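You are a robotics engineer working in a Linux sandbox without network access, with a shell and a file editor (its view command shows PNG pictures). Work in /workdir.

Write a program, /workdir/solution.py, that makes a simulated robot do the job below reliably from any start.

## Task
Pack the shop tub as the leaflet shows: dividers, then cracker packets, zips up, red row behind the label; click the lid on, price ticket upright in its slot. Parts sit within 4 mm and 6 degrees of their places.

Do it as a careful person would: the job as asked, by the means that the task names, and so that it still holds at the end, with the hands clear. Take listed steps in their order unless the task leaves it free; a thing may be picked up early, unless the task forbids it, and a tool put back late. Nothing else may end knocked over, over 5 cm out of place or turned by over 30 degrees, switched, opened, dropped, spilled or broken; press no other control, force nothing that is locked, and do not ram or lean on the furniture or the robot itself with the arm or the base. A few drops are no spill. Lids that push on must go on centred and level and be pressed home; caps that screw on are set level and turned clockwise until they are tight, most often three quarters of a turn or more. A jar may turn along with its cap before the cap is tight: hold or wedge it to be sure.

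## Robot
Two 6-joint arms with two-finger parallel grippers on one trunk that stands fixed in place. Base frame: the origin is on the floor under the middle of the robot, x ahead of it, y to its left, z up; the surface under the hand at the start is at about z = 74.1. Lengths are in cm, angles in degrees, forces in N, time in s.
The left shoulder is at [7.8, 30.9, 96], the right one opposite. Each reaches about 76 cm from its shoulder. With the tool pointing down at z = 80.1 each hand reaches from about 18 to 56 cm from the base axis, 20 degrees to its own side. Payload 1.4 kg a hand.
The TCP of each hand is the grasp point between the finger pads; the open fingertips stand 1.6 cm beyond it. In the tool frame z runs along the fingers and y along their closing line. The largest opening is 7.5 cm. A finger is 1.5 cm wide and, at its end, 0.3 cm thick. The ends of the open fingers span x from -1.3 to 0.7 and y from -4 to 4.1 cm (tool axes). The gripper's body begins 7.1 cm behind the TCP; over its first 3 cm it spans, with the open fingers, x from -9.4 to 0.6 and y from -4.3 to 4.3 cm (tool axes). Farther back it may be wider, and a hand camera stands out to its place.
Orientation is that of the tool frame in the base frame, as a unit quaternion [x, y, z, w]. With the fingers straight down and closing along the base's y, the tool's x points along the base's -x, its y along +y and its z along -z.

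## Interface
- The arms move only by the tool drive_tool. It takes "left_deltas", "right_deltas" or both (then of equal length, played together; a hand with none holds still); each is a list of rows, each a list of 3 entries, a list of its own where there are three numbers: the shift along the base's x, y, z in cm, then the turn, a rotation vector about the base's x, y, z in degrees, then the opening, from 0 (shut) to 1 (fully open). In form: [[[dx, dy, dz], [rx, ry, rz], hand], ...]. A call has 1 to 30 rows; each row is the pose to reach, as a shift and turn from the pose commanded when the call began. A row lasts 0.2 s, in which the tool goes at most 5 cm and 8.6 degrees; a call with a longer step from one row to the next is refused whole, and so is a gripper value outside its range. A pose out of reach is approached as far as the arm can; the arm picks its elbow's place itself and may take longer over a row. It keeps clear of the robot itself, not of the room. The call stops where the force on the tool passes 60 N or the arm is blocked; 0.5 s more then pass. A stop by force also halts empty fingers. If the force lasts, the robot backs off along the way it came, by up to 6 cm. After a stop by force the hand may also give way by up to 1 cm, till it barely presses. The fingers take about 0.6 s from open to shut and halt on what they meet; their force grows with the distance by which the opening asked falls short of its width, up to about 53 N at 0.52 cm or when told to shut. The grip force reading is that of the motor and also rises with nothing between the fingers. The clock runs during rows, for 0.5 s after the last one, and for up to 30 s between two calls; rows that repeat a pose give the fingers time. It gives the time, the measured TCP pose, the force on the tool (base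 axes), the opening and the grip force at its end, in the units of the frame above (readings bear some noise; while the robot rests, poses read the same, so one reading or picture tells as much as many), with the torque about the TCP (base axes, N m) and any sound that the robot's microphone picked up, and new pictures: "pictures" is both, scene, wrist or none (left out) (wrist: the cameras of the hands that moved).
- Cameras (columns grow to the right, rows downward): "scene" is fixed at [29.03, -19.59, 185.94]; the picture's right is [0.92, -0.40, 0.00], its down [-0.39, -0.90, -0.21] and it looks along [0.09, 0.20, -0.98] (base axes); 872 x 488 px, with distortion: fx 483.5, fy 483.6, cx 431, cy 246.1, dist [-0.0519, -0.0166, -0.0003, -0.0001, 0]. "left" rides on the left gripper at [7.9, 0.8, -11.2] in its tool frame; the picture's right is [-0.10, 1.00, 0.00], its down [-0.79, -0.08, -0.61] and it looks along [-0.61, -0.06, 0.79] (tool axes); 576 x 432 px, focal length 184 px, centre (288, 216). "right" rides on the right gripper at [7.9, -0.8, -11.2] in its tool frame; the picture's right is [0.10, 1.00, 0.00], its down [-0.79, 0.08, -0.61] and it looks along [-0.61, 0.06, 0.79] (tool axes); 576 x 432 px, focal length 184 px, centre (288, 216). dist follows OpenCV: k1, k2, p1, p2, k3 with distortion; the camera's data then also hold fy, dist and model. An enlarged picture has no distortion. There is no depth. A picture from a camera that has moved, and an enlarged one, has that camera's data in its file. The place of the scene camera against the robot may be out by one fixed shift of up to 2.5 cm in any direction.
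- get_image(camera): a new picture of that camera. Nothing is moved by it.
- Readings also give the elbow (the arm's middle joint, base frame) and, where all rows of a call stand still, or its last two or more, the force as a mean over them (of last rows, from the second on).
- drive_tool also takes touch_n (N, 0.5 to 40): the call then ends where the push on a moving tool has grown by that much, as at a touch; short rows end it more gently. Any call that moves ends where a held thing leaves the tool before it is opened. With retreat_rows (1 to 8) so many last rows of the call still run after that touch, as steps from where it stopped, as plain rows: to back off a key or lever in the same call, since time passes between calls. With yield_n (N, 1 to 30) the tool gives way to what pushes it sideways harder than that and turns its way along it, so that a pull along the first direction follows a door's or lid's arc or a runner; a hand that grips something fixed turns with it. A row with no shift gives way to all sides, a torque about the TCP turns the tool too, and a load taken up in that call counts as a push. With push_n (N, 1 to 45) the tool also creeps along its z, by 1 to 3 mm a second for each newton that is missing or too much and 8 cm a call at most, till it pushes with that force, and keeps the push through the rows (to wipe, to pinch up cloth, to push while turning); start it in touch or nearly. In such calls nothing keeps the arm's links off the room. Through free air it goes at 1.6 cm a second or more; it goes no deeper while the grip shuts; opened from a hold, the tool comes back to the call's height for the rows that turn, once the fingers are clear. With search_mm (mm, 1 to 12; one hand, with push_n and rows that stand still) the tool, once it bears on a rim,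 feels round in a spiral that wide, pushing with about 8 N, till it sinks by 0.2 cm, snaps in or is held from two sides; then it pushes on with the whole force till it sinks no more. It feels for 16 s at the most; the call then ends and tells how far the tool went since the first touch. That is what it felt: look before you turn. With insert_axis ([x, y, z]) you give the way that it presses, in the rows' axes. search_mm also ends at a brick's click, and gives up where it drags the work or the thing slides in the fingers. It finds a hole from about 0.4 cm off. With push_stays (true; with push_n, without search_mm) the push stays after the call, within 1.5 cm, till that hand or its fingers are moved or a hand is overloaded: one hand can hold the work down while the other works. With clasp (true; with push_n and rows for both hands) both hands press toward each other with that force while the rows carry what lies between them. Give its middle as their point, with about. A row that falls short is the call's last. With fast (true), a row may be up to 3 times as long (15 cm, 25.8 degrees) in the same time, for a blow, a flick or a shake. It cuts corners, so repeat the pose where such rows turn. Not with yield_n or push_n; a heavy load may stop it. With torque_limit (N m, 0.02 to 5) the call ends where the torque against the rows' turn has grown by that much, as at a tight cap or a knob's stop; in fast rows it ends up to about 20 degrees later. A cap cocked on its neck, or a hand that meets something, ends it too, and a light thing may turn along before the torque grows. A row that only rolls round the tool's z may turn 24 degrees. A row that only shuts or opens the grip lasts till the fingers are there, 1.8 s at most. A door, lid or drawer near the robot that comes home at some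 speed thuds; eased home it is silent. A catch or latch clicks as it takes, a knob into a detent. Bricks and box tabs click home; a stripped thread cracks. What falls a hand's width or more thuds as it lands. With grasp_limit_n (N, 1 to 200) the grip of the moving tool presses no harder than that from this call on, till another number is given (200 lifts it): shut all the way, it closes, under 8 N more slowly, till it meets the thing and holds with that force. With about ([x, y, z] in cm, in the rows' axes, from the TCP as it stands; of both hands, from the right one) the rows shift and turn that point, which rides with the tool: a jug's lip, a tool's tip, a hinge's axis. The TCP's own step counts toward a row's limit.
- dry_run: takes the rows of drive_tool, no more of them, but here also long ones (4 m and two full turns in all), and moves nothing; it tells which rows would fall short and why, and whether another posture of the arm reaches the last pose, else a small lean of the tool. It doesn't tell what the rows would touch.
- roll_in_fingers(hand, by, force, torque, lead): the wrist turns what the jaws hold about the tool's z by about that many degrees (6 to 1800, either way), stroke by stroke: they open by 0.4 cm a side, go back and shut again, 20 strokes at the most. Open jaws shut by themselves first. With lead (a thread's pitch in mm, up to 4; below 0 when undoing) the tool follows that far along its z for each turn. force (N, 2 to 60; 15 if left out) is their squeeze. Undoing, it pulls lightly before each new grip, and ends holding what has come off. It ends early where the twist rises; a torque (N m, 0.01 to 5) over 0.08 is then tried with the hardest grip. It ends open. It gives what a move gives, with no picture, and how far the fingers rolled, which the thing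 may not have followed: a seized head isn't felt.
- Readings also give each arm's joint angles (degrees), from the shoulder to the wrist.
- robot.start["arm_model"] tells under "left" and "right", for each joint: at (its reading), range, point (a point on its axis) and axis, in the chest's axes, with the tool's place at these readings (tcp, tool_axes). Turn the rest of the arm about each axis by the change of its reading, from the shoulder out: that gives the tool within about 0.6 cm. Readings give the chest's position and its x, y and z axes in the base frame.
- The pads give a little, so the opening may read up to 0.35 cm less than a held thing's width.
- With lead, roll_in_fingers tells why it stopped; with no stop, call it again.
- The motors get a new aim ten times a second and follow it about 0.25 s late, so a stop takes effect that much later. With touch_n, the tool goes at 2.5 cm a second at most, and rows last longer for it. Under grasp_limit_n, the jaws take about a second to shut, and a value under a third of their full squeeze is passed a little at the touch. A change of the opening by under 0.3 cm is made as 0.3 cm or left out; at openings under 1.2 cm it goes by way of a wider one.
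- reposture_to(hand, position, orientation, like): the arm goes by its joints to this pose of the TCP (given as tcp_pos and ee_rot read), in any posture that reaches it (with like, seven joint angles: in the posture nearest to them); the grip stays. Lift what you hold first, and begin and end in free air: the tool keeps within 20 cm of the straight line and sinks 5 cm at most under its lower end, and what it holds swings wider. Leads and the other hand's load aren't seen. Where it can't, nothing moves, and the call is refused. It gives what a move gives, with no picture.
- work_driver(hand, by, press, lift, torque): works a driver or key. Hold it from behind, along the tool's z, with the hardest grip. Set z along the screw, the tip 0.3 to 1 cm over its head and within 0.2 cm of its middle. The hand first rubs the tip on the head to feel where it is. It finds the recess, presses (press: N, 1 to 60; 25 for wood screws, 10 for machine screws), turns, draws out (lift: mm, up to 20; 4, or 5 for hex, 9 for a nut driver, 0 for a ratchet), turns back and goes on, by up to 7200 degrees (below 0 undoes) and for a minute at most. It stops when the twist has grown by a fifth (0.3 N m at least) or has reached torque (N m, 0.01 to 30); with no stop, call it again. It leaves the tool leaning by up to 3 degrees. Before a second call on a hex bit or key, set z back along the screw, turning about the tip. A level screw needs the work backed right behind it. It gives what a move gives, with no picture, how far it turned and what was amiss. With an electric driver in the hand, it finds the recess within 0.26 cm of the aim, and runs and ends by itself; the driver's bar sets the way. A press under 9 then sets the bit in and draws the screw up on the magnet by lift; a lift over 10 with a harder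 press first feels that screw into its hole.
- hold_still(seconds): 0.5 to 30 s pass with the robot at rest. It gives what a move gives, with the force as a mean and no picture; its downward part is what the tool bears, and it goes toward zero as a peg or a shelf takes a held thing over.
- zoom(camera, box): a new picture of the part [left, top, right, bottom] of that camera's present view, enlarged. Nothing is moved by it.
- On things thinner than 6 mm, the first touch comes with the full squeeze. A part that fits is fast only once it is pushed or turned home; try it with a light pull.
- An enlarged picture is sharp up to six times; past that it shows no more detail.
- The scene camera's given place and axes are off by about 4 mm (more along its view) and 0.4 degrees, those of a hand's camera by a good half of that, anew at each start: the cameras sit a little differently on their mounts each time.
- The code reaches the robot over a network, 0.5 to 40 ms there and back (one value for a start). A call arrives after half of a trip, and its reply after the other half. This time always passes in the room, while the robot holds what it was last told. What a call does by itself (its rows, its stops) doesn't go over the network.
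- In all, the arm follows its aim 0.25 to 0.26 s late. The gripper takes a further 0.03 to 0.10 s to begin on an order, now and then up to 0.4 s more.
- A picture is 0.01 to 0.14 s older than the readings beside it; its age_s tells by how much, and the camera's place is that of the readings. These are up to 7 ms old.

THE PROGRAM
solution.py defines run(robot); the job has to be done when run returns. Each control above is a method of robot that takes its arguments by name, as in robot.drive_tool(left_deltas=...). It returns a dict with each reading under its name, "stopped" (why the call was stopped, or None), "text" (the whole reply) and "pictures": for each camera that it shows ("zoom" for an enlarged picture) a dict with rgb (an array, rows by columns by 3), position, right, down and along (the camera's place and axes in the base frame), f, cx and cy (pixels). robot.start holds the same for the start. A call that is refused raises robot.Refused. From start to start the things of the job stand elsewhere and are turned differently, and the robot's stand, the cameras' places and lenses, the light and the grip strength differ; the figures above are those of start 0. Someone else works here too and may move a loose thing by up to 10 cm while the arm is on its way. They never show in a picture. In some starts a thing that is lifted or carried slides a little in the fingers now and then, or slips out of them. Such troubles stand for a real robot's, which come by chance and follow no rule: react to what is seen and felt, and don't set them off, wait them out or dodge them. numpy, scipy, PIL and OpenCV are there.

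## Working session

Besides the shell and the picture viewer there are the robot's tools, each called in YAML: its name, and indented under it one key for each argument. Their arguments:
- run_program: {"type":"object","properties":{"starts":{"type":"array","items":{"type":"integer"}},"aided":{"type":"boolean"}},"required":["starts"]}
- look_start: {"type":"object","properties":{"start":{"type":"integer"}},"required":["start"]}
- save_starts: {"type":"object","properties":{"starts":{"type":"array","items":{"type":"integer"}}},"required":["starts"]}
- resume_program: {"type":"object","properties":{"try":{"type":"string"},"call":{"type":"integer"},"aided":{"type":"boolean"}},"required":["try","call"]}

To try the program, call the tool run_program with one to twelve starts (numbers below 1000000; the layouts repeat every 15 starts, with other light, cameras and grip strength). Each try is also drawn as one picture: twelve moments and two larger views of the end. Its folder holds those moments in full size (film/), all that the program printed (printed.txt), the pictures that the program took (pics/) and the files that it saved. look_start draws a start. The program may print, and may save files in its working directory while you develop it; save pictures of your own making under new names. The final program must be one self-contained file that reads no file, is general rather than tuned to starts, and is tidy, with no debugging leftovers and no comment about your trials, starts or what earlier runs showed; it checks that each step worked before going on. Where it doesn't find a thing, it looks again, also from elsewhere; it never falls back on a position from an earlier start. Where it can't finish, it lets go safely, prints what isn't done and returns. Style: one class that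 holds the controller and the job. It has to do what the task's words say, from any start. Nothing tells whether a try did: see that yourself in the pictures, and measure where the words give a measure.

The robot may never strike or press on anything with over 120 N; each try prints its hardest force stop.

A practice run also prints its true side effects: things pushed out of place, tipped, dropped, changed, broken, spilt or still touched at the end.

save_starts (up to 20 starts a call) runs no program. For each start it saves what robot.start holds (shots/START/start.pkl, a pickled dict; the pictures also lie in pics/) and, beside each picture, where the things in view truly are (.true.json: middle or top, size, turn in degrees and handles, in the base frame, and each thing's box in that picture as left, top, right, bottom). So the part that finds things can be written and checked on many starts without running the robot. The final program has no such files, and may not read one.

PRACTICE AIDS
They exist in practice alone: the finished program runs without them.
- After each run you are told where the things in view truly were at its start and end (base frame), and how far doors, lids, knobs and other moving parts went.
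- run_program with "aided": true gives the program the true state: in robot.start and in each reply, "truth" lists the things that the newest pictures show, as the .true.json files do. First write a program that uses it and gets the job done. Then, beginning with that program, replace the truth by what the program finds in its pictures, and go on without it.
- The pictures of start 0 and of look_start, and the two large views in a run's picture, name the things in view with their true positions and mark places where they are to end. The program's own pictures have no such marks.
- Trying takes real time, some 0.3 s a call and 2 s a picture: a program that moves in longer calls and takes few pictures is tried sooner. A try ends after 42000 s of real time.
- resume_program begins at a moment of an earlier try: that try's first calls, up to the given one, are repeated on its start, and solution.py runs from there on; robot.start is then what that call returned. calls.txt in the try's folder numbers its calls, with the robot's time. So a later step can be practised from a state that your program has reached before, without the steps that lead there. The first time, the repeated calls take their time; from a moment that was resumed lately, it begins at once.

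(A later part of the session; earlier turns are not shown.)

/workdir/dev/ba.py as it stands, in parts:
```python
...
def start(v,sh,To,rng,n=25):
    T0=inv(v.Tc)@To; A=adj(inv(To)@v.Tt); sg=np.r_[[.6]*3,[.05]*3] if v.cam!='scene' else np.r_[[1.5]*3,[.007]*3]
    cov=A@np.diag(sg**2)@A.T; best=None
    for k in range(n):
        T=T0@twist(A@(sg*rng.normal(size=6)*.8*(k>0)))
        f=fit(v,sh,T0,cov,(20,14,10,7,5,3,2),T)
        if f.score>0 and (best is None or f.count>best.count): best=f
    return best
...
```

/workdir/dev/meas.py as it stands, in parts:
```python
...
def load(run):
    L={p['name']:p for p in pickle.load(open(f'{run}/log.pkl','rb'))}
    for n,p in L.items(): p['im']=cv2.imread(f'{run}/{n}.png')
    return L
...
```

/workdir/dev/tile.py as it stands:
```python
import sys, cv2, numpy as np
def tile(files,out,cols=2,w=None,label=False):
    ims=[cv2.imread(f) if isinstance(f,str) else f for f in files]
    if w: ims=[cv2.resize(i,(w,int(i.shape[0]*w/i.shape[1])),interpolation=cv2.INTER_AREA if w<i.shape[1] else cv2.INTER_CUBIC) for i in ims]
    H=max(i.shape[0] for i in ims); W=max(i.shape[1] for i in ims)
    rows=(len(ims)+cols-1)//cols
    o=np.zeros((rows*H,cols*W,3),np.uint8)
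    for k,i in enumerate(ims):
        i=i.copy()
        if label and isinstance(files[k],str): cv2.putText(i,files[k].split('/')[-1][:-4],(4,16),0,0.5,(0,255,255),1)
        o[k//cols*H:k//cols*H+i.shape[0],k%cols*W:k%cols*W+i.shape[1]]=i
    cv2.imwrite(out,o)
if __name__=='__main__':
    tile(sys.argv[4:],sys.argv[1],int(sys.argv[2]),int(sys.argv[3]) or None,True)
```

View /workdir/dev/a.png

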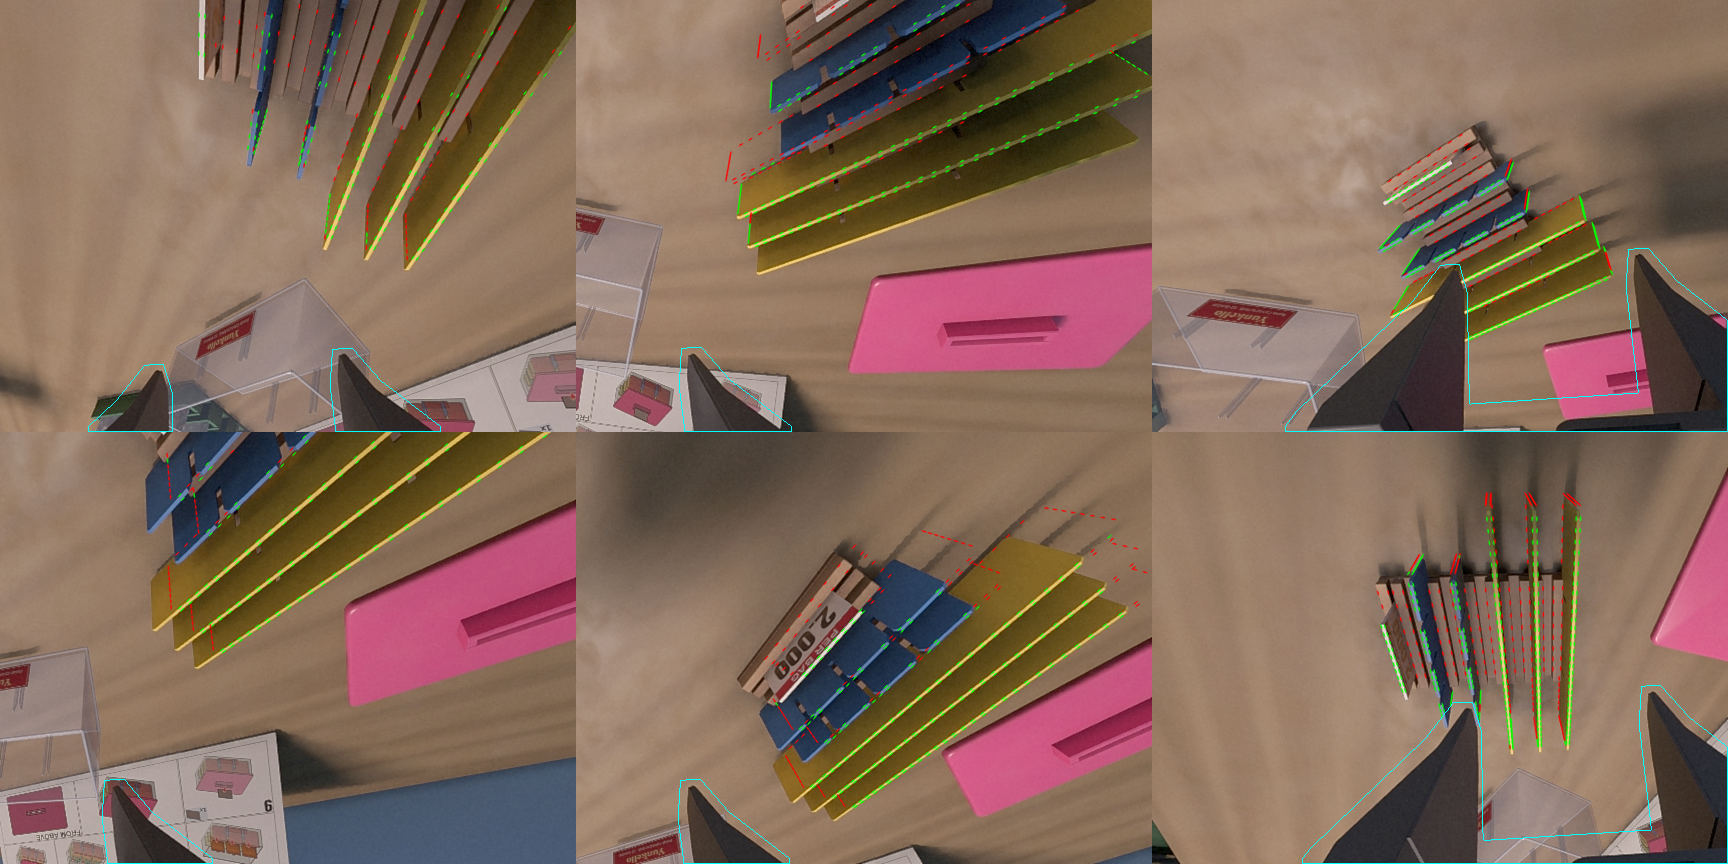

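```bash
cd /workdir; ls; ls dev runs; cat dev/lib0.py; cat dev/vis0.py
```

```text
dev
pics
runs
shots
solution.py
start0
dev:
a.png
b.png
ba.py
ba2.py
e1.py
lib0.py
meas.py
pat.py
poses6.pkl
poses6b.pkl
poses8.pkl
rack.png
reach.py
sheet.png
sheet.py
t.py
t2.py
tile.py
tray.png
tub.png
vis0.py

runs:
002_start1
003_start4
004_start4
005_start4
006_start4
007_start6
008_start6
import numpy as np, cv2, pickle, time
from scipy.spatial.transform import Rotation as Rot
def Rz(a): return Rot.from_euler('z',a,degrees=True).as_matrix()
def Ry(a): return Rot.from_euler('y',a,degrees=True).as_matrix()
def Rx(a): return Rot.from_euler('x',a,degrees=True).as_matrix()
DOWN=np.diag([-1.,1,-1])
def tool(yaw,pitch=0,roll=0):
    # pitch>0: fingers point forward (away from the camera side)
    return Rz(yaw)@Ry(-pitch)@Rx(roll)@DOWN
class Kin:
    def __init__(s,start,hand):
        m=start['arm_model'][hand]; k=[0,1,3,4,5,6]; s.k=k
        C=np.array(start['chest axes']).T; c=np.array(start['chest position'])
        s.at=np.array(m['at'])[k]; s.rng=np.array(m['range'])[k]
        s.pt=np.array(m['point'])[k]@C.T+c; s.ax=np.array(m['axis'])[k]@C.T
        s.ax/=np.linalg.norm(s.ax,axis=1)[:,None]
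        s.p0=C@np.array(m['tcp'])+c; s.R0=Rot.from_matrix(C@np.array(m['tool_axes']).T).as_matrix()
    def fk(s,q,jac=False):
        R=np.eye(3); t=np.zeros(3); A=[];P=[]
        Rs=Rot.from_rotvec(s.ax*np.radians(q-s.at)[:,None]).as_matrix()
        for i in range(6):
            A.append(R@s.ax[i]); P.append(R@s.pt[i]+t)
            t=t+R@(s.pt[i]-Rs[i]@s.pt[i]); R=R@Rs[i]
        p=R@s.p0+t; Rt=R@s.R0
        if not jac: return p,Rt
        A=np.array(A);P=np.array(P)
        return p,Rt,np.vstack([np.cross(A,p-P).T,A.T])
    def ik(s,p,R,q=None,margin=0):
        q=s.at.copy() if q is None else q.copy()
        for it in range(60):
            pc,Rc,J=s.fk(q,True)
            e=np.r_[p-pc,20*Rot.from_matrix(R@Rc.T).as_rotvec()]
            if np.linalg.norm(e)<0.01: break
            J=J*np.r_[1,1,1,20,20,20][:,None]
            d=np.degrees(np.linalg.solve(J.T@J+1.0*np.eye(6),J.T@e))
            d*=min(1,20/np.abs(d).max())
            q=np.clip(q+d,s.rng[:,0]+margin,s.rng[:,1]-margin)
        return q,np.linalg.norm(e)
class Dev:
    def __init__(s,robot):
        s.robot=robot; s.r=robot.start; s.log=[]; s.n=0
    def pose(s,h):
        return np.array(s.r[h+'_tcp_pos']),Rot.from_quat(s.r[h+'_ee_rot']).as_matrix()
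    def rel(s,h,dp,rv=(0,0,0),g=None,step=3.0,rstep=7.0,hold=0,**kw):
        g=s.grip[h] if g is None else g
        s.grip[h]=g
        dp=np.array(dp,float); rv=np.array(rv,float)
        n=max(1,int(np.ceil(max(np.linalg.norm(dp)/step,np.linalg.norm(rv)/rstep))))
        done=0
        while done<n:
            m=min(30-hold,n-done)
            rows=[[list(dp*(i+1)/n),list(rv*(i+1)/n),g] for i in range(m)]
            rows+= [rows[-1]]*hold
            s.r=s.robot.drive_tool(**{h+'_deltas':rows},pictures='none',**kw)
            done+=m
            if s.r['stopped']: print('STOP',s.r['stopped']); break
        return s.r
    grip={'left':1.0,'right':1.0}
    def go(s,h,p,R=None,g=None,it=1,**kw):
        for k in range(it):
            pc,Rc=s.pose(h)
            rv=np.zeros(3) if R is None else Rot.from_matrix(R@Rc.T).as_rotvec(degrees=True)
            s.rel(h,np.array(p)-pc,rv,g,**kw)
        pc,Rc=s.pose(h)
        print('go',h,np.round(p,2),'err',np.round(pc-p,2),None if R is None else np.round(Rot.from_matrix(Rc@R.T).as_rotvec(degrees=True),2),s.r[h+'_joint angles'],s.r[h+'_wrist_force'])
    def snap(s,name,cam,box=None):
        r=s.robot.get_image(camera=cam) if box is None else s.robot.zoom(camera=cam,box=[int(b) for b in box])
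        p=dict(r['pictures'][cam if box is None else 'zoom'])
        cv2.imwrite(name+'.png',p.pop('rgb')[:,:,::-1])
        p.update(name=name,cam=cam,box=box,read={k:v for k,v in s.r.items() if k not in('pictures','text','arm_model','truth')},truth=r.get('truth'))
        s.log.append(p); pickle.dump(s.log,open('log.pkl','wb'))
        return p
    def zat(s,name,cam,P,half,aspect=None):
        if cam=='scene': p=s.robot.start['pictures']['scene']; pos=p['position']; A=np.array([p['right'],p['down'],p['along']]); W,H=872,488
        else:
            p=s.robot.start['pictures'][cam]; p0=np.array(s.robot.start[cam+'_tcp_pos']); R0=Rot.from_quat(s.robot.start[cam+'_ee_rot']).as_matrix()
            p1,R1=s.pose(cam); M=R1@R0.T; pos=p1+M@(p['position']-p0); A=np.array([p['right'],p['down'],p['along']])@M.T; W,H=576,432
        d=A@(np.array(P)-pos); u=p['cx']+p['f']*d[0]/d[2]; v=p['cy']+p['f']*d[1]/d[2]
        hh=half*H/W; u=np.clip(u,half,W-half); v=np.clip(v,hh,H-hh)
        return s.snap(name,cam,[u-half,v-hh,u+half,v+hh])
    def view(s,h,P,yaw,pitch,roll,d,off=14,zmin=87,g=None):
        R=tool(yaw,pitch,roll); ray=R@np.array([-np.sin(np.radians(off)),0,np.cos(np.radians(off))])
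        p=np.array(P)-d*ray+R@np.array([-7.9,0,11.2])
        if p[2]<zmin: p-=ray*(zmin-p[2])/-ray[2]
        K=Kin(s.robot.start,h); q,e=K.ik(p,R,margin=3)
        if e>0.1: print('skip',h,P,yaw,pitch,roll); return False
        s.go(h,p,R,g=g,it=1); return True
import numpy as np, cv2
from types import SimpleNamespace as NS
from scipy.spatial.transform import Rotation as Rot
from scipy.ndimage import gaussian_filter1d
U,V,W=np.eye(3)
CH={'green':(-1,1,0),'blue':(-1,0,1),'yellow':(.7,.5,-1),'red':(1,-1,0),'light':(-.2,.2,1),'grey':(.33,.34,.33)}
CHN=list(CH); CHM=np.array([CH[c] for c in CHN],np.float32)
def frame(R=np.eye(3),p=(0,0,0)):
    T=np.eye(4); T[:3,:3]=R; T[:3,3]=p; return T
def inv(T): return frame(T[:3,:3].T,-T[:3,:3].T@T[:3,3])
def twist(x): return frame(Rot.from_rotvec(x[3:]).as_matrix(),x[:3])
def untwist(T): return np.r_[T[:3,3],Rot.from_matrix(T[:3,:3]).as_rotvec()]
def place(x,y,z,yaw): return frame(Rot.from_euler('z',yaw,degrees=True).as_matrix(),(x,y,z))
def apply(T,P): return P@T[:3,:3].T+T[:3,3]
def edge(a,b,inward,ch,bar=0.,wt=1.,n=None):
    a=np.array(a,float); b=np.array(b,float); L=np.linalg.norm(b-a)
    n=n or max(1,int(round(L/0.5)))
    P=a+(b-a)*((np.arange(n)+.5)/n)[:,None]
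    return np.c_[P,np.tile(np.r_[(b-a)/L,inward,CHN.index(ch),bar,wt],(n,1))]
def top(u0,u1,v0,v1,w,ch,sides='uv',trim=0.,wt=1.,n=None):
    E=[]
    if 'u' in sides: E+=[edge((u0+trim,v0,w),(u1-trim,v0,w),V,ch,wt=wt,n=n),edge((u0+trim,v1,w),(u1-trim,v1,w),-V,ch,wt=wt,n=n)]
    if 'v' in sides: E+=[edge((u0,v0+trim,w),(u0,v1-trim,w),U,ch,wt=wt,n=n),edge((u1,v0+trim,w),(u1,v1-trim,w),-U,ch,wt=wt,n=n)]
    return E
def shape(E,B): return NS(E=np.vstack(E),B=np.array(B,float).reshape(-1,6))
def project(view,C): return view.f*C[...,:2]/np.maximum(C[...,2:],.5)+view.c
def hidden(P,eye,B):
    if not len(B): return np.zeros(len(P),bool)
    D=eye-P; D/=np.linalg.norm(D,axis=1)[:,None]; D=np.where(np.abs(D)<1e-6,1e-6,D)
    t0=(B[None,:,0::2]+.03-P[:,None])/D[:,None]; t1=(B[None,:,1::2]-.03-P[:,None])/D[:,None]
    a=np.minimum(t0,t1).max(2); b=np.maximum(t0,t1).min(2)
    return ((b>a)&(b>0)).any(1)
def finger_mask(view,w):
    m=np.zeros(view.rgb.shape[:2],np.uint8)
    Ti=inv(view.mount)
    for sg in (-1,1):
        lv=[(1.7,-.8,.7,.35),(-.9,-2.9,.8,.75),(-5.5,-7,.8,2.5),(-7.1,-8,.8,2.6)]
        for a,b in zip(lv,lv[1:]):
            P=np.array([(x,sg*(w/2+y),l[0]) for l in (a,b) for x in l[1:3] for y in (-.05,l[3])])
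            cv2.fillConvexPoly(m,cv2.convexHull(project(view,apply(Ti,P)).astype(np.int32)),1)
    P=np.array([(x,y,z) for x in (-9.4,.8) for y in (-5,5) for z in (-5.6,-11)])
    cv2.fillConvexPoly(m,cv2.convexHull(project(view,apply(Ti,P)).astype(np.int32)),1)
    k=int(view.f/184*3)*2+1
    return cv2.dilate(m,np.ones((k,k),np.uint8))
def matches(view,sh,T,reach,E=None):
    E=sh.E; C=apply(T,E[:,:3]); x=project(view,C); h,w=view.rgb.shape[:2]
    ok=(C[:,2]>2)&(x[:,0]>4)&(x[:,0]<w-5)&(x[:,1]>4)&(x[:,1]<h-5)
    ok[ok]=view.mask[x[ok,1].astype(int),x[ok,0].astype(int)]==0
    ok[ok]=~hidden(E[ok,:3],inv(T)[:3,3],sh.B)
    idx=np.nonzero(ok)[0]; E,C,x=E[idx],C[idx],x[idx]
    if not len(idx): return NS(i=idx,x=x,n=x,q=idx*1.,seen=0,x0=x)
    t=(project(view,C+.01*E[:,3:6]@T[:3,:3].T)-x)*100; tl=np.linalg.norm(t,axis=1); t/=tl[:,None]
    n=np.c_[-t[:,1],t[:,0]]
    k=((project(view,C+.01*E[:,6:9]@T[:3,:3].T)-x)*100*n).sum(1); n*=np.where(k<0,-1,1)[:,None]
    scale=view.f/C[:,2]
    off=np.arange(-reach-6,reach+6.1,.5); al=np.linspace(-.2,.2,5)[None]*tl[:,None]
    G=(x[:,None,None]+off[None,None,:,None]*n[:,None,None]+al[:,:,None,None]*t[:,None,None]).astype(np.float32).reshape(len(x),-1,2)
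    prof=cv2.remap(view.rgb,G[...,0],G[...,1],cv2.INTER_LINEAR,borderMode=cv2.BORDER_REPLICATE).reshape(len(x),5,len(off),3).mean(1)
    prof=np.einsum('noc,nc->no',prof,CHM[E[:,9].astype(int)])
    resp=gaussian_filter1d(prof,2.,axis=1,order=1)*5
    bar=E[:,10]>0
    if bar.any():
        hw=np.clip(E[bar,10]*scale[bar]*.8,1.5,4.5); sm=gaussian_filter1d(prof[bar],2.,axis=1); j=np.arange(len(off))[None]; r=np.arange(len(sm))[:,None]
        d=np.round(2*hw+1).astype(int)[:,None]
        lo=sm[r,np.clip(j-d,0,len(off)-1)]; hi=sm[r,np.clip(j+d,0,len(off)-1)]
        resp[bar]=sm-.5*(lo+hi)-.25*np.abs(hi-lo)
    peak=np.zeros_like(resp,bool); peak[:,1:-1]=(resp[:,1:-1]>resp[:,:-2])&(resp[:,1:-1]>=resp[:,2:])
    sc=np.where(peak&(np.abs(off)<=reach),np.maximum(resp,0)**.7*np.exp(-.7*(off/reach)**2),0)
    j=np.clip(sc.argmax(1),1,len(off)-2); r=np.arange(len(x)); a,b,c=resp[r,j-1],resp[r,j],resp[r,j+1]
    d=off[j]+.25*np.clip((a-c)/np.minimum(a-2*b+c,-1e-6),-1,1)
    q=np.where(sc[r,j]>0,np.clip((b-2)/8,0,1),0)*E[:,11]*(tl>.25*scale)
    return NS(i=idx,x=x+d[:,None]*n,n=n,q=q,d=d,x0=x,seen=len(idx),b=b)
def jac(view,T,P,n):
    C=apply(T,P); g=np.c_[n,-(n*C[:,:2]).sum(1)/C[:,2]]*(view.f/C[:,2:])@T[:3,:3]
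    return np.c_[g,np.cross(P,g)],project(view,C)
def fit(view,sh,T0,cov,reaches,T=None):
    T=T0.copy() if T is None else T; Pi=np.linalg.inv(cov)
    for reach in reaches:
        m=matches(view,sh,T,reach)
        if m.seen<5: return NS(T=T,score=0,m=m,rms=9)
        P=sh.E[m.i,:3]; s=max(.5,reach/3)
        for it in range(5):
            J,x=jac(view,T,P,m.n); r=((m.x-x)*m.n).sum(1)
            w=m.q/(1+(r/s)**2)**2/s**2/6
            H=J.T@(J*w[:,None]); e=untwist(inv(T0)@T)
            T=T@twist(np.linalg.solve(H+Pi,J.T@(w*r)-Pi@e))
    good=m.q*(np.abs(r)<1.2)
    return NS(T=T,H=H,m=m,r=r,score=good.sum()/max(sh.E[m.i,11].sum(),1),count=good.sum(),rms=np.sqrt((good*r*r).sum()/max(good.sum(),1e-6)))
def draw(view,sh,T,m=None,k=1):
    im=cv2.resize(np.clip(255*(view.rgb[:,:,::-1]/255)**.7,0,255).astype(np.uint8),None,fx=k,fy=k,interpolation=cv2.INTER_CUBIC)
    m=matches(view,sh,T,3)
    for j,(x,n) in enumerate(zip(m.x0,m.n)):
        t=np.array([-n[1],n[0]])*2; c=(0,255,0) if m.q[j]>.3 and abs(m.d[j])<1.2 else (0,0,255)
        cv2.line(im,tuple((((x+.5)*k-.5-t)*16).astype(int)),tuple((((x+.5)*k-.5+t)*16).astype(int)),c,1,cv2.LINE_AA,4)
    cs,_=cv2.findContours(view.mask,cv2.RETR_EXTERNAL,cv2.CHAIN_APPROX_SIMPLE)
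    cv2.drawContours(im,[c*k for c in cs],-1,(255,255,0),1)
    return im
D0=dict(tr_pu=6.85,tr_pv=4.81,tr_L=10.45,tr_W=1.6,tr_t=.42,tr_c=.26,tr_e=.54,tr_h=3.7,tr_Lb=10.45,tr_Wb=1.6,
  rk_p=2.45,rk_h=5.88,rk_t=.1,rk_L=9.08,rk_S=5.6,rk_b=.57,rk_n=2.91,rk_tw=2.92,rk_th=4.8,rk_tt=.09,rk_tv=7.35,rk_bl=4.13,rk_bh=2.3,rk_bi=.15,rk_bo=.8,
  tb_L=9.33,tb_W=5.87,tb_h=9.62,tb_Lb=9.33,tb_Wb=5.87,tb_b=.15,tb_ll=3.95,tb_l0=1.,tb_l1=3.8,tb_lv=6.,
  ld_L=9.8,ld_W=6.35,ld_h=.5,ld_top=.9,ld_rl=3.53,ld_rw=.77,ld_rh=2.9)
def tray_shape(d,full=None):
    d=NS(**d); E=[];B=[]
    for r in range(4):
        v=(r-1.5)*d.tr_pv
        for sg in (-1,1):
            E.append(edge((-d.tr_L,v+sg*d.tr_W,d.tr_h),(d.tr_L,v+sg*d.tr_W,d.tr_h),-sg*V,'green',n=30))
            for c in (-1,0,1): E.append(edge((c*d.tr_pu-2.9,v+sg*(d.tr_W-d.tr_t),d.tr_h),(c*d.tr_pu+2.9,v+sg*(d.tr_W-d.tr_t),d.tr_h),sg*V,'green',n=8))
            E+=top(sg*d.tr_pu/2-d.tr_c,sg*d.tr_pu/2+d.tr_c,v-1,v+1,d.tr_h,'green','v',n=4)
            E+=top(*sorted((sg*d.tr_L,sg*(d.tr_L-d.tr_e))),v-1,v+1,d.tr_h,'green','v',n=4)
            B.append((-d.tr_L,d.tr_L,*sorted((v+sg*d.tr_W,v+sg*(d.tr_W-d.tr_t))),0,d.tr_h))
            B.append((*sorted((sg*d.tr_L,sg*(d.tr_L-d.tr_e))),v-d.tr_W,v+d.tr_W,0,d.tr_h))
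        for c in (-1,0,1):
            B+=[(c*d.tr_pu-2.8,c*d.tr_pu+2.8,v-1.05,v+1.05,.6,7),(c*d.tr_pu-2.8,c*d.tr_pu+2.8,v-.5,v+.5,7,9.1)]
    for sg in (-1,1):
        E.append(edge((-10,sg*(1.5*d.tr_pv+d.tr_Wb),0),(10,sg*(1.5*d.tr_pv+d.tr_Wb),0),W,'green',n=30,wt=.3))
    return shape(E,B)
def rack_shape(d):
    d=NS(**d); E=[];B=[]
    for k in range(-2,3):
        v=k*d.rk_p; L=d.rk_L if k>=0 else d.rk_S; ch='yellow' if k>=0 else 'blue'
        if k>=0: E+=top(-L+.3,L-.3,v-d.rk_t,v+d.rk_t,d.rk_h,ch,'u',n=30)
        else:
            for a,b in ((-5.3,-3.4),(-2.4,-.5),(.5,2.4),(3.4,5.3)): E+=top(a,b,v-d.rk_t,v+d.rk_t,d.rk_h,ch,'u',n=4)
        for sg in (-1,1):
            for sv in (-1,1):
                E.append(edge((sg*L,v+sv*d.rk_t,1),(sg*L,v+sv*d.rk_t,d.rk_h-.4),-sg*U,ch,n=8))
                if k>=0: E.append(edge((sg*4.6,v+sv*d.rk_t,d.rk_b),(sg*8.6,v+sv*d.rk_t,d.rk_b),W,ch,n=6,wt=.3))
        B.append((-L,L,v-d.rk_t,v+d.rk_t,d.rk_b,d.rk_h))
    v=-d.rk_tv
    E+=top(-2.7,2.7,v-d.rk_tt,v+d.rk_tt,d.rk_th,'light','u',n=10)
    B.append((-d.rk_tw,d.rk_tw,v-d.rk_tt,v+d.rk_tt,.6,d.rk_th))
    for k in range(-3,3):
        v=k*d.rk_p
        for sg in (-1,1):
            a,b=sorted((v+sg*d.rk_bi,v+sg*d.rk_bo))
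            B.append((-d.rk_bl,d.rk_bl,a,b,0,d.rk_bh))
            E+=top(-d.rk_bl+.3,d.rk_bl-.3,a,b,d.rk_bh,'grey','u',n=8,wt=.3)
    return shape(E,B)
def tub_shape(d):
    d=NS(**d); E=[]
    for sg in (-1,1):
        E.append(edge((-9,sg*d.tb_W,d.tb_h),(9,sg*d.tb_W,d.tb_h),V,'light',.2))
        E.append(edge((sg*d.tb_L,-5.5,d.tb_h),(sg*d.tb_L,5.5,d.tb_h),U,'light',.2))
        E.append(edge((-9,sg*d.tb_Wb,d.tb_b),(9,sg*d.tb_Wb,d.tb_b),V,'light',.2,wt=.5))
        E.append(edge((sg*d.tb_Lb,-5.5,d.tb_b),(sg*d.tb_Lb,5.5,d.tb_b),U,'light',.2,wt=.5))
        E.append(edge((sg*d.tb_ll,-d.tb_lv,1.2),(sg*d.tb_ll,-d.tb_lv,3.4),-sg*U,'red',n=5))
    E.append(edge((-3.7,-d.tb_lv,d.tb_l0),(3.7,-d.tb_lv,d.tb_l0),W,'red')); E.append(edge((-3.7,-d.tb_lv,d.tb_l1),(3.7,-d.tb_lv,d.tb_l1),-W,'red'))
    return shape(E,[(-3.9,3.9,-6.0,-5.93,1.1,3.7)])
```

View /workdir/start0/pics/000_scene.png

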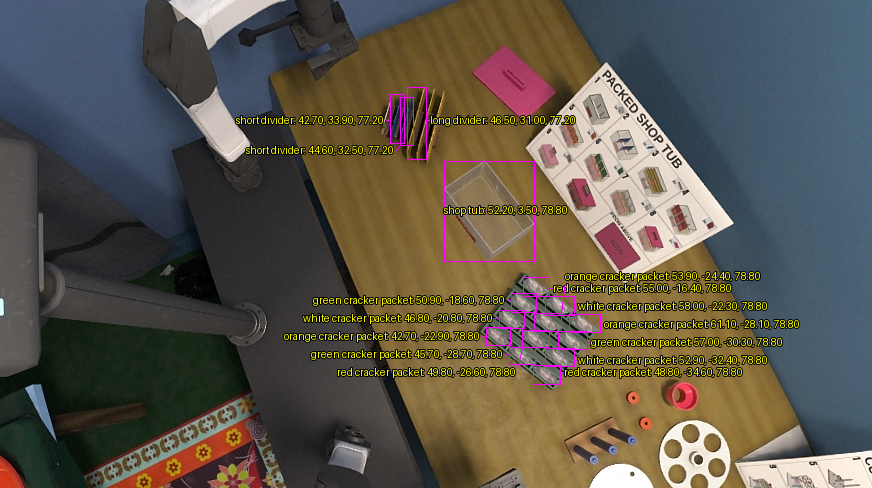

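```bash
cd /workdir; cat dev/ba.py | head -60; python3 -c "
import pickle,numpy as np
L=pickle.load(open('runs/007_start6/log.pkl','rb'))
print(len(L),[l['name'] for l in L])
l=L[12]
for k,v in l.items():
    if k!='truth': print(k,v)
for s in range(15):
    S=pickle.load(open(f'shots/{s}/start.pkl','rb'))
    print(s,{c:{k:(v if k!='rgb' else v.shape) for k,v in S['pictures'][c].items() if k in('f','fy','dist','cx','cy','rgb')} for c in('left','right')})
print(S['arm_model']['left'])
"
```

```text
from meas import *
from vis0 import *
from tile import tile
def mkview(p):
    v=NS(rgb=p['im'][:,:,::-1].astype(np.float32),f=p['f'],c=np.array([p['cx'],p['cy']])-.5,name=p['name'],cam=p['cam'])
    v.Tc=frame(Rot.from_matrix(np.array([p['right'],p['down'],p['along']]).T).as_matrix(),p['position'])
    if p['cam']=='scene': v.mask=np.zeros(v.rgb.shape[:2],np.uint8); v.Tt=v.Tc; return v
    h=p['cam']; r=p['read']; v.Tt=frame(Rot.from_quat(r[h+'_ee_rot']).as_matrix(),r[h+'_tcp_pos']); v.mount=inv(v.Tt)@v.Tc
    v.q=np.array(r[h+'_joint angles'])[[0,1,3,4,5,6]]
    v.mask=finger_mask(v,r[h+'_grip_width']); return v
def adj(T):
    R,p=T[:3,:3],T[:3,3]; return np.block([[R,np.cross(p,R.T).T],[np.zeros((3,3)),R]])
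def start(v,sh,To,rng,n=25):
    T0=inv(v.Tc)@To; A=adj(inv(To)@v.Tt); sg=np.r_[[.6]*3,[.05]*3] if v.cam!='scene' else np.r_[[1.5]*3,[.007]*3]
    cov=A@np.diag(sg**2)@A.T; best=None
    for k in range(n):
        T=T0@twist(A@(sg*rng.normal(size=6)*.8*(k>0)))
        f=fit(v,sh,T0,cov,(20,14,10,7,5,3,2),T)
        if f.score>0 and (best is None or f.count>best.count): best=f
    return best
if __name__=='__main__':
    L=load('runs/007_start6'); rng=np.random.default_rng(0); s=1.0045
    OB={'tray':(tray_shape,place(52.15,-32.64,74.76,-129)),'rack':(rack_shape,place(53.1,21.0,74.76,-78)),'tub':(tub_shape,place(58,-6,74.76,-117))}
    out={}
    for ob,(fn,To) in OB.items():
        sh=fn(D0); ims=[]
        for n,p in L.items():
            if ob not in n: continue
            v=mkview(p); f=start(v,sh,To,rng); e=untwist(inv(v.Tt)@To@inv(f.T)@inv(inv(v.Tt)@v.Tc))
            print(n,round(f.score,2),round(f.count),round(f.rms,2),e[:3].round(2),np.degrees(e[3:]).round(1))
            out[n]=f.T; ims.append(draw(v,sh,f.T))
        tile(ims,f'dev/{ob}.png',4,480)
    pickle.dump(out,open('dev/poses6.pkl','wb'))
51 ['s_tub', 's_tray', 's_rack', 's_lid', 's_all', 'f_left_1', 'f_left_0.5', 'f_left_0.15', 'f_left_0', 'f_left_1', 'f_right_1', 'f_right_0.5', 'f_right_0.15', 'f_right_0', 'f_right_1', 'rack0', 'rack1', 'rack2', 'rack3', 'rack4', 'rack5', 'rack6', 'rack7', 'rack8', 'rack9', 'rack10', 'rack11', 'lid0', 'lid1', 'lid2', 'lid3', 'tubl0', 'tubl1', 'tubl2', 'tubl3', 'tray0', 'tray1', 'tray2', 'tray3', 'tray4', 'tray5', 'tray6', 'tray7', 'tray8', 'tray9', 'tubr0', 'tubr1', 'tubr2', 'tubr3', 'side', 'front']
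position [ 17.06 -45.67 111.24]
right [-0.0989  0.9951 -0.    ]
down [0.7851 0.078  0.6144]
along [ 0.6114  0.0608 -0.7889]
f 589.5
cx 288.0
cy 211.2
age_s 0.051
name f_right_0.15
cam right
box [198, 150, 378, 285]
read {'stopped': None, 'time_s': 18.7, 'left_tcp_pos': [25.03, 44.82, 99.84], 'left_ee_rot': [0.001, 1.0, 0.002, 0.0], 'left_wrist_force': [-0.5, -0.1, -0.2], 'left_mean force': [-0.15, 0.13, -0.01], 'left_torque': [-0.03, 0.0, 0.01], 'left_grip_width': 7.48, 'left_finger_force': 0.0, 'left_joint angles': [-32.2, 1.1, 0.0, 99.3, 79.5, 90.2, -32.3], 'left_elbow': [8.11, 31.31, 122.42], 'right_tcp_pos': [24.98, -45.0, 100.07], 'right_ee_rot': [-0.001, 1.0, 0.0, 0.002], 'right_wrist_force': [0.5, -0.4, 0.7], 'right_mean force': [0.29, -0.1, 0.33], 'right_torque': [0.06, -0.01, 0.0], 'right_grip_width': 1.09, 'right_finger_force': 0.1, 'right_joint angles': [-32.7, 1.2, 0.0, 98.7, 80.0, 89.9, -32.8], 'right_elbow': [8.12, -31.4, 122.4], "right joints allow a turn about the tool's z of": [160.0, -80.0], 'chest position': [-0.01, 0.01, 96.01], 'chest axes': [[1.0, 0.0, 0.0], [0.0, 1.0, 0.0], [0.0, 0.0, 1.0]]}
0 {'left': {'f': 184.2, 'cx': 288.0, 'cy': 216.0, 'rgb': (432, 576, 3)}, 'right': {'f': 184.2, 'cx': 288.0, 'cy': 216.0, 'rgb': (432, 576, 3)}}
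1 {'left': {'f': 184.2, 'cx': 288.0, 'cy': 216.0, 'rgb': (432, 576, 3)}, 'right': {'f': 184.2, 'cx': 288.0, 'cy': 216.0, 'rgb': (432, 576, 3)}}
2 {'left': {'f': 184.2, 'cx': 288.0, 'cy': 216.0, 'rgb': (432, 576, 3)}, 'right': {'f': 184.2, 'cx': 288.0, 'cy': 216.0, 'rgb': (432, 576, 3)}}
3 {'left': {'f': 184.2, 'cx': 288.0, 'cy': 216.0, 'rgb': (432, 576, 3)}, 'right': {'f': 184.2, 'cx': 288.0, 'cy': 216.0, 'rgb': (432, 576, 3)}}
4 {'left': {'f': 184.2, 'cx': 288.0, 'cy': 216.0, 'rgb': (432, 576, 3)}, 'right': {'f': 184.2, 'cx': 288.0, 'cy': 216.0, 'rgb': (432, 576, 3)}}
5 {'left': {'f': 184.2, 'cx': 288.0, 'cy': 216.0, 'rgb': (432, 576, 3)}, 'right': {'f': 184.2, 'cx': 288.0, 'cy': 216.0, 'rgb': (432, 576, 3)}}
6 {'left': {'f': 184.2, 'cx': 288.0, 'cy': 216.0, 'rgb': (432, 576, 3)}, 'right': {'f': 184.2, 'cx': 288.0, 'cy': 216.0, 'rgb': (432, 576, 3)}}
7 {'left': {'f': 184.2, 'cx': 288.0, 'cy': 216.0, 'rgb': (432, 576, 3)}, 'right': {'f': 184.2, 'cx': 288.0, 'cy': 216.0, 'rgb': (432, 576, 3)}}
8 {'left': {'f': 184.2, 'cx': 288.0, 'cy': 216.0, 'rgb': (432, 576, 3)}, 'right': {'f': 184.2, 'cx': 288.0, 'cy': 216.0, 'rgb': (432, 576, 3)}}
9 {'left': {'f': 184.2, 'cx': 288.0, 'cy': 216.0, 'rgb': (432, 576, 3)}, 'right': {'f': 184.2, 'cx': 288.0, 'cy': 216.0, 'rgb': (432, 576, 3)}}
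10 {'left': {'f': 184.2, 'cx': 288.0, 'cy': 216.0, 'rgb': (432, 576, 3)}, 'right': {'f': 184.2, 'cx': 288.0, 'cy': 216.0, 'rgb': (432, 576, 3)}}
11 {'left': {'f': 184.2, 'cx': 288.0, 'cy': 216.0, 'rgb': (432, 576, 3)}, 'right': {'f': 184.2, 'cx': 288.0, 'cy': 216.0, 'rgb': (432, 576, 3)}}
12 {'left': {'f': 184.2, 'cx': 288.0, 'cy': 216.0, 'rgb': (432, 576, 3)}, 'right': {'f': 184.2, 'cx': 288.0, 'cy': 216.0, 'rgb': (432, 576, 3)}}
13 {'left': {'f': 184.2, 'cx': 288.0, 'cy': 216.0, 'rgb': (432, 576, 3)}, 'right': {'f': 184.2, 'cx': 288.0, 'cy': 216.0, 'rgb': (432, 576, 3)}}
14 {'left': {'f': 184.2, 'cx': 288.0, 'cy': 216.0, 'rgb': (432, 576, 3)}, 'right': {'f': 184.2, 'cx': 288.0, 'cy': 216.0, 'rgb': (432, 576, 3)}}
{'at': [-15.55, 6.05, 0.0, 98.65, 75.33, 90.48, -15.46], 'range': [[-148.0, 173.0], [-88.0, 118.0], [0.0, 0.0], [2.0, 175.0], [-88.0, 88.0], [2.0, 178.0], [-118.0, 118.0]], 'point': [[6.0, 30.0, -4.09], [7.93, 30.53, 0.0], [7.93, 30.53, 0.0], [10.61, 31.28, 26.25], [34.91, 38.04, 25.84], [38.71, 39.1, 18.44], [34.89, 38.07, 14.91]], 'axis': [[0.0, 0.0, -1.0], [-0.2682, 0.9634, 0.0], [0.0, 0.0, 0.0], [-0.2682, 0.9634, 0.0], [-0.2682, 0.9634, 0.0], [0.9634, 0.2682, -0.0006], [0.0028, -0.0078, 1.0]], 'slides': [False, False, False, False, False, False, False], 'tcp': [30.45, 38.17, 1.82], 'tool_axes': [[-1.0, -0.0017, 0.0028], [-0.0017, 1.0, 0.0078], [-0.0028, 0.0078, -1.0]]}
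```

```bash
cd /workdir; cat dev/meas.py; cat dev/tile.py; cat dev/e1.py; cat runs/007_start6/calls.txt | head -20; ls runs/007_start6 | head -80 | tr '\n' ' '
```

```text
import sys; sys.path.insert(0,'dev')
from lib0 import *
def load(run):
    L={p['name']:p for p in pickle.load(open(f'{run}/log.pkl','rb'))}
    for n,p in L.items(): p['im']=cv2.imread(f'{run}/{n}.png')
    return L
def proj(p,P):
    d=(P-p['position'])@np.array([p['right'],p['down'],p['along']]).T
    return np.stack([p['cx']+p['f']*d[...,0]/d[...,2],p['cy']+p['f']*d[...,1]/d[...,2]],-1)
def rect(p,o,u,v,ur,vr,k=50,gain=1,grid=True):
    us=np.arange(ur[0],ur[1],1/k); vs=np.arange(vr[1],vr[0],-1/k)
    P=np.array(o)+us[None,:,None]*np.array(u)+vs[:,None,None]*np.array(v)
    x=proj(p,P).astype(np.float32)
    im=cv2.remap(p['im'],x[...,0],x[...,1],cv2.INTER_CUBIC)
    im=np.clip(255*(im/255.)**(1/gain),0,255).astype(np.uint8)
    if grid:
        for a in range(int(np.ceil(ur[0])),int(ur[1])+1):
            X=int(round((a-ur[0])*k)); cv2.putText(im,str(a),(X-4,10),0,0.35,(255,255,0),1)
            for b in range(int(np.ceil(vr[0])),int(vr[1])+1):
                Y=int(round((vr[1]-b)*k)); cv2.drawMarker(im,(X,Y),(255,255,0),cv2.MARKER_CROSS,5)
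        for b in range(int(np.ceil(vr[0])),int(vr[1])+1): cv2.putText(im,str(b),(0,int(round((vr[1]-b)*k))+3),0,0.35,(255,255,0),1)
    return im
import sys, cv2, numpy as np
def tile(files,out,cols=2,w=None,label=False):
    ims=[cv2.imread(f) if isinstance(f,str) else f for f in files]
    if w: ims=[cv2.resize(i,(w,int(i.shape[0]*w/i.shape[1])),interpolation=cv2.INTER_AREA if w<i.shape[1] else cv2.INTER_CUBIC) for i in ims]
    H=max(i.shape[0] for i in ims); W=max(i.shape[1] for i in ims)
    rows=(len(ims)+cols-1)//cols
    o=np.zeros((rows*H,cols*W,3),np.uint8)
    for k,i in enumerate(ims):
        i=i.copy()
        if label and isinstance(files[k],str): cv2.putText(i,files[k].split('/')[-1][:-4],(4,16),0,0.5,(0,255,255),1)
        o[k//cols*H:k//cols*H+i.shape[0],k%cols*W:k%cols*W+i.shape[1]]=i
    cv2.imwrite(out,o)
if __name__=='__main__':
    tile(sys.argv[4:],sys.argv[1],int(sys.argv[2]),int(sys.argv[3]) or None,True)
def run(robot):
    D=Dev(robot)
    T=robot.start['truth']
    rack=np.array(T[14]['centre'])
    D.go('right',[25,-45,100],tool(0))
    rng=np.random.default_rng(2); n=0; K=Kin(robot.start,'left')
    D.go('left',[35,25,98],tool(0))
    while n<70:
        p=np.array([rng.uniform(28,56),rng.uniform(0,42),rng.uniform(88,102)]); R=tool(rng.uniform(-110,90),rng.uniform(-10,40),rng.uniform(-20,20))
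        if p[0]>45 and p[1]<10 and p[2]<92: continue
        c=p+R@[7.9,.8,-11.2]; d=R.T@(rack-c)
        if c[2]<97 or abs(np.degrees(np.arctan2(-d[0],d[2]))-5)>20 or abs(d[1]/d[2])>.65 or np.linalg.norm(d)>33 or d[2]<0: continue
        q,e=K.ik(p,R,margin=5)
        if e>.1 or q[2]<25: continue
        D.go('left',p,R); D.zat(f'rack{n}','left',rack,150); n+=1
    p=np.array([48,20,90.]); R=tool(-60,0)
    for k,d in enumerate([(0,0,3),(0,0,-3),(3,0,0),(-3,0,0),(0,3,0),(0,-3,0),(0,0,3),(0,0,0,8),(0,0,0,-8)]):
        D.go('left',p+d[:3],R if len(d)==3 else Rz(d[3])@R); D.go('left',p,R); D.zat(f'rackb{k}','left',rack,150)
1 3.4 s drive_tool
2 4.5 s drive_tool
3 4.5 s zoom
4 4.6 s zoom
5 4.6 s zoom
6 4.7 s zoom
7 4.7 s zoom
8 6.3 s drive_tool
9 6.3 s zoom
10 8.1 s drive_tool
11 8.1 s zoom
12 9.8 s drive_tool
13 9.9 s zoom
14 11.4 s drive_tool
15 11.4 s zoom
16 13.4 s drive_tool
17 13.4 s zoom
18 14.9 s drive_tool
19 15.0 s zoom
20 16.9 s drive_tool
calls.txt f_left_0.15.png f_left_0.5.png f_left_0.png f_left_1.png f_right_0.15.png f_right_0.5.png f_right_0.png f_right_1.png film film.png front.png lid0.png lid1.png lid2.png lid3.png log.pkl pics printed.txt rack0.png rack1.png rack10.png rack11.png rack2.png rack3.png rack4.png rack5.png rack6.png rack7.png rack8.png rack9.png s_all.png s_lid.png s_rack.png s_tray.png s_tub.png side.png solution.py tray0.png tray1.png tray2.png tray3.png tray4.png tray5.png tray6.png tray7.png tray8.png tray9.png tubl0.png tubl1.png tubl2.png tubl3.png tubr0.png tubr1.png tubr2.png tubr3.png 
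```

```bash
cd /workdir; R=runs/007_start6; python3 dev/tile.py dev/a.png 3 576 $R/lid0.png $R/lid2.png $R/lid3.png $R/f_left_1.png $R/f_right_0.15.png $R/rack3.png $R/tubl1.png $R/tubr2.png $R/tray5.png
```

```text
(no output)
```

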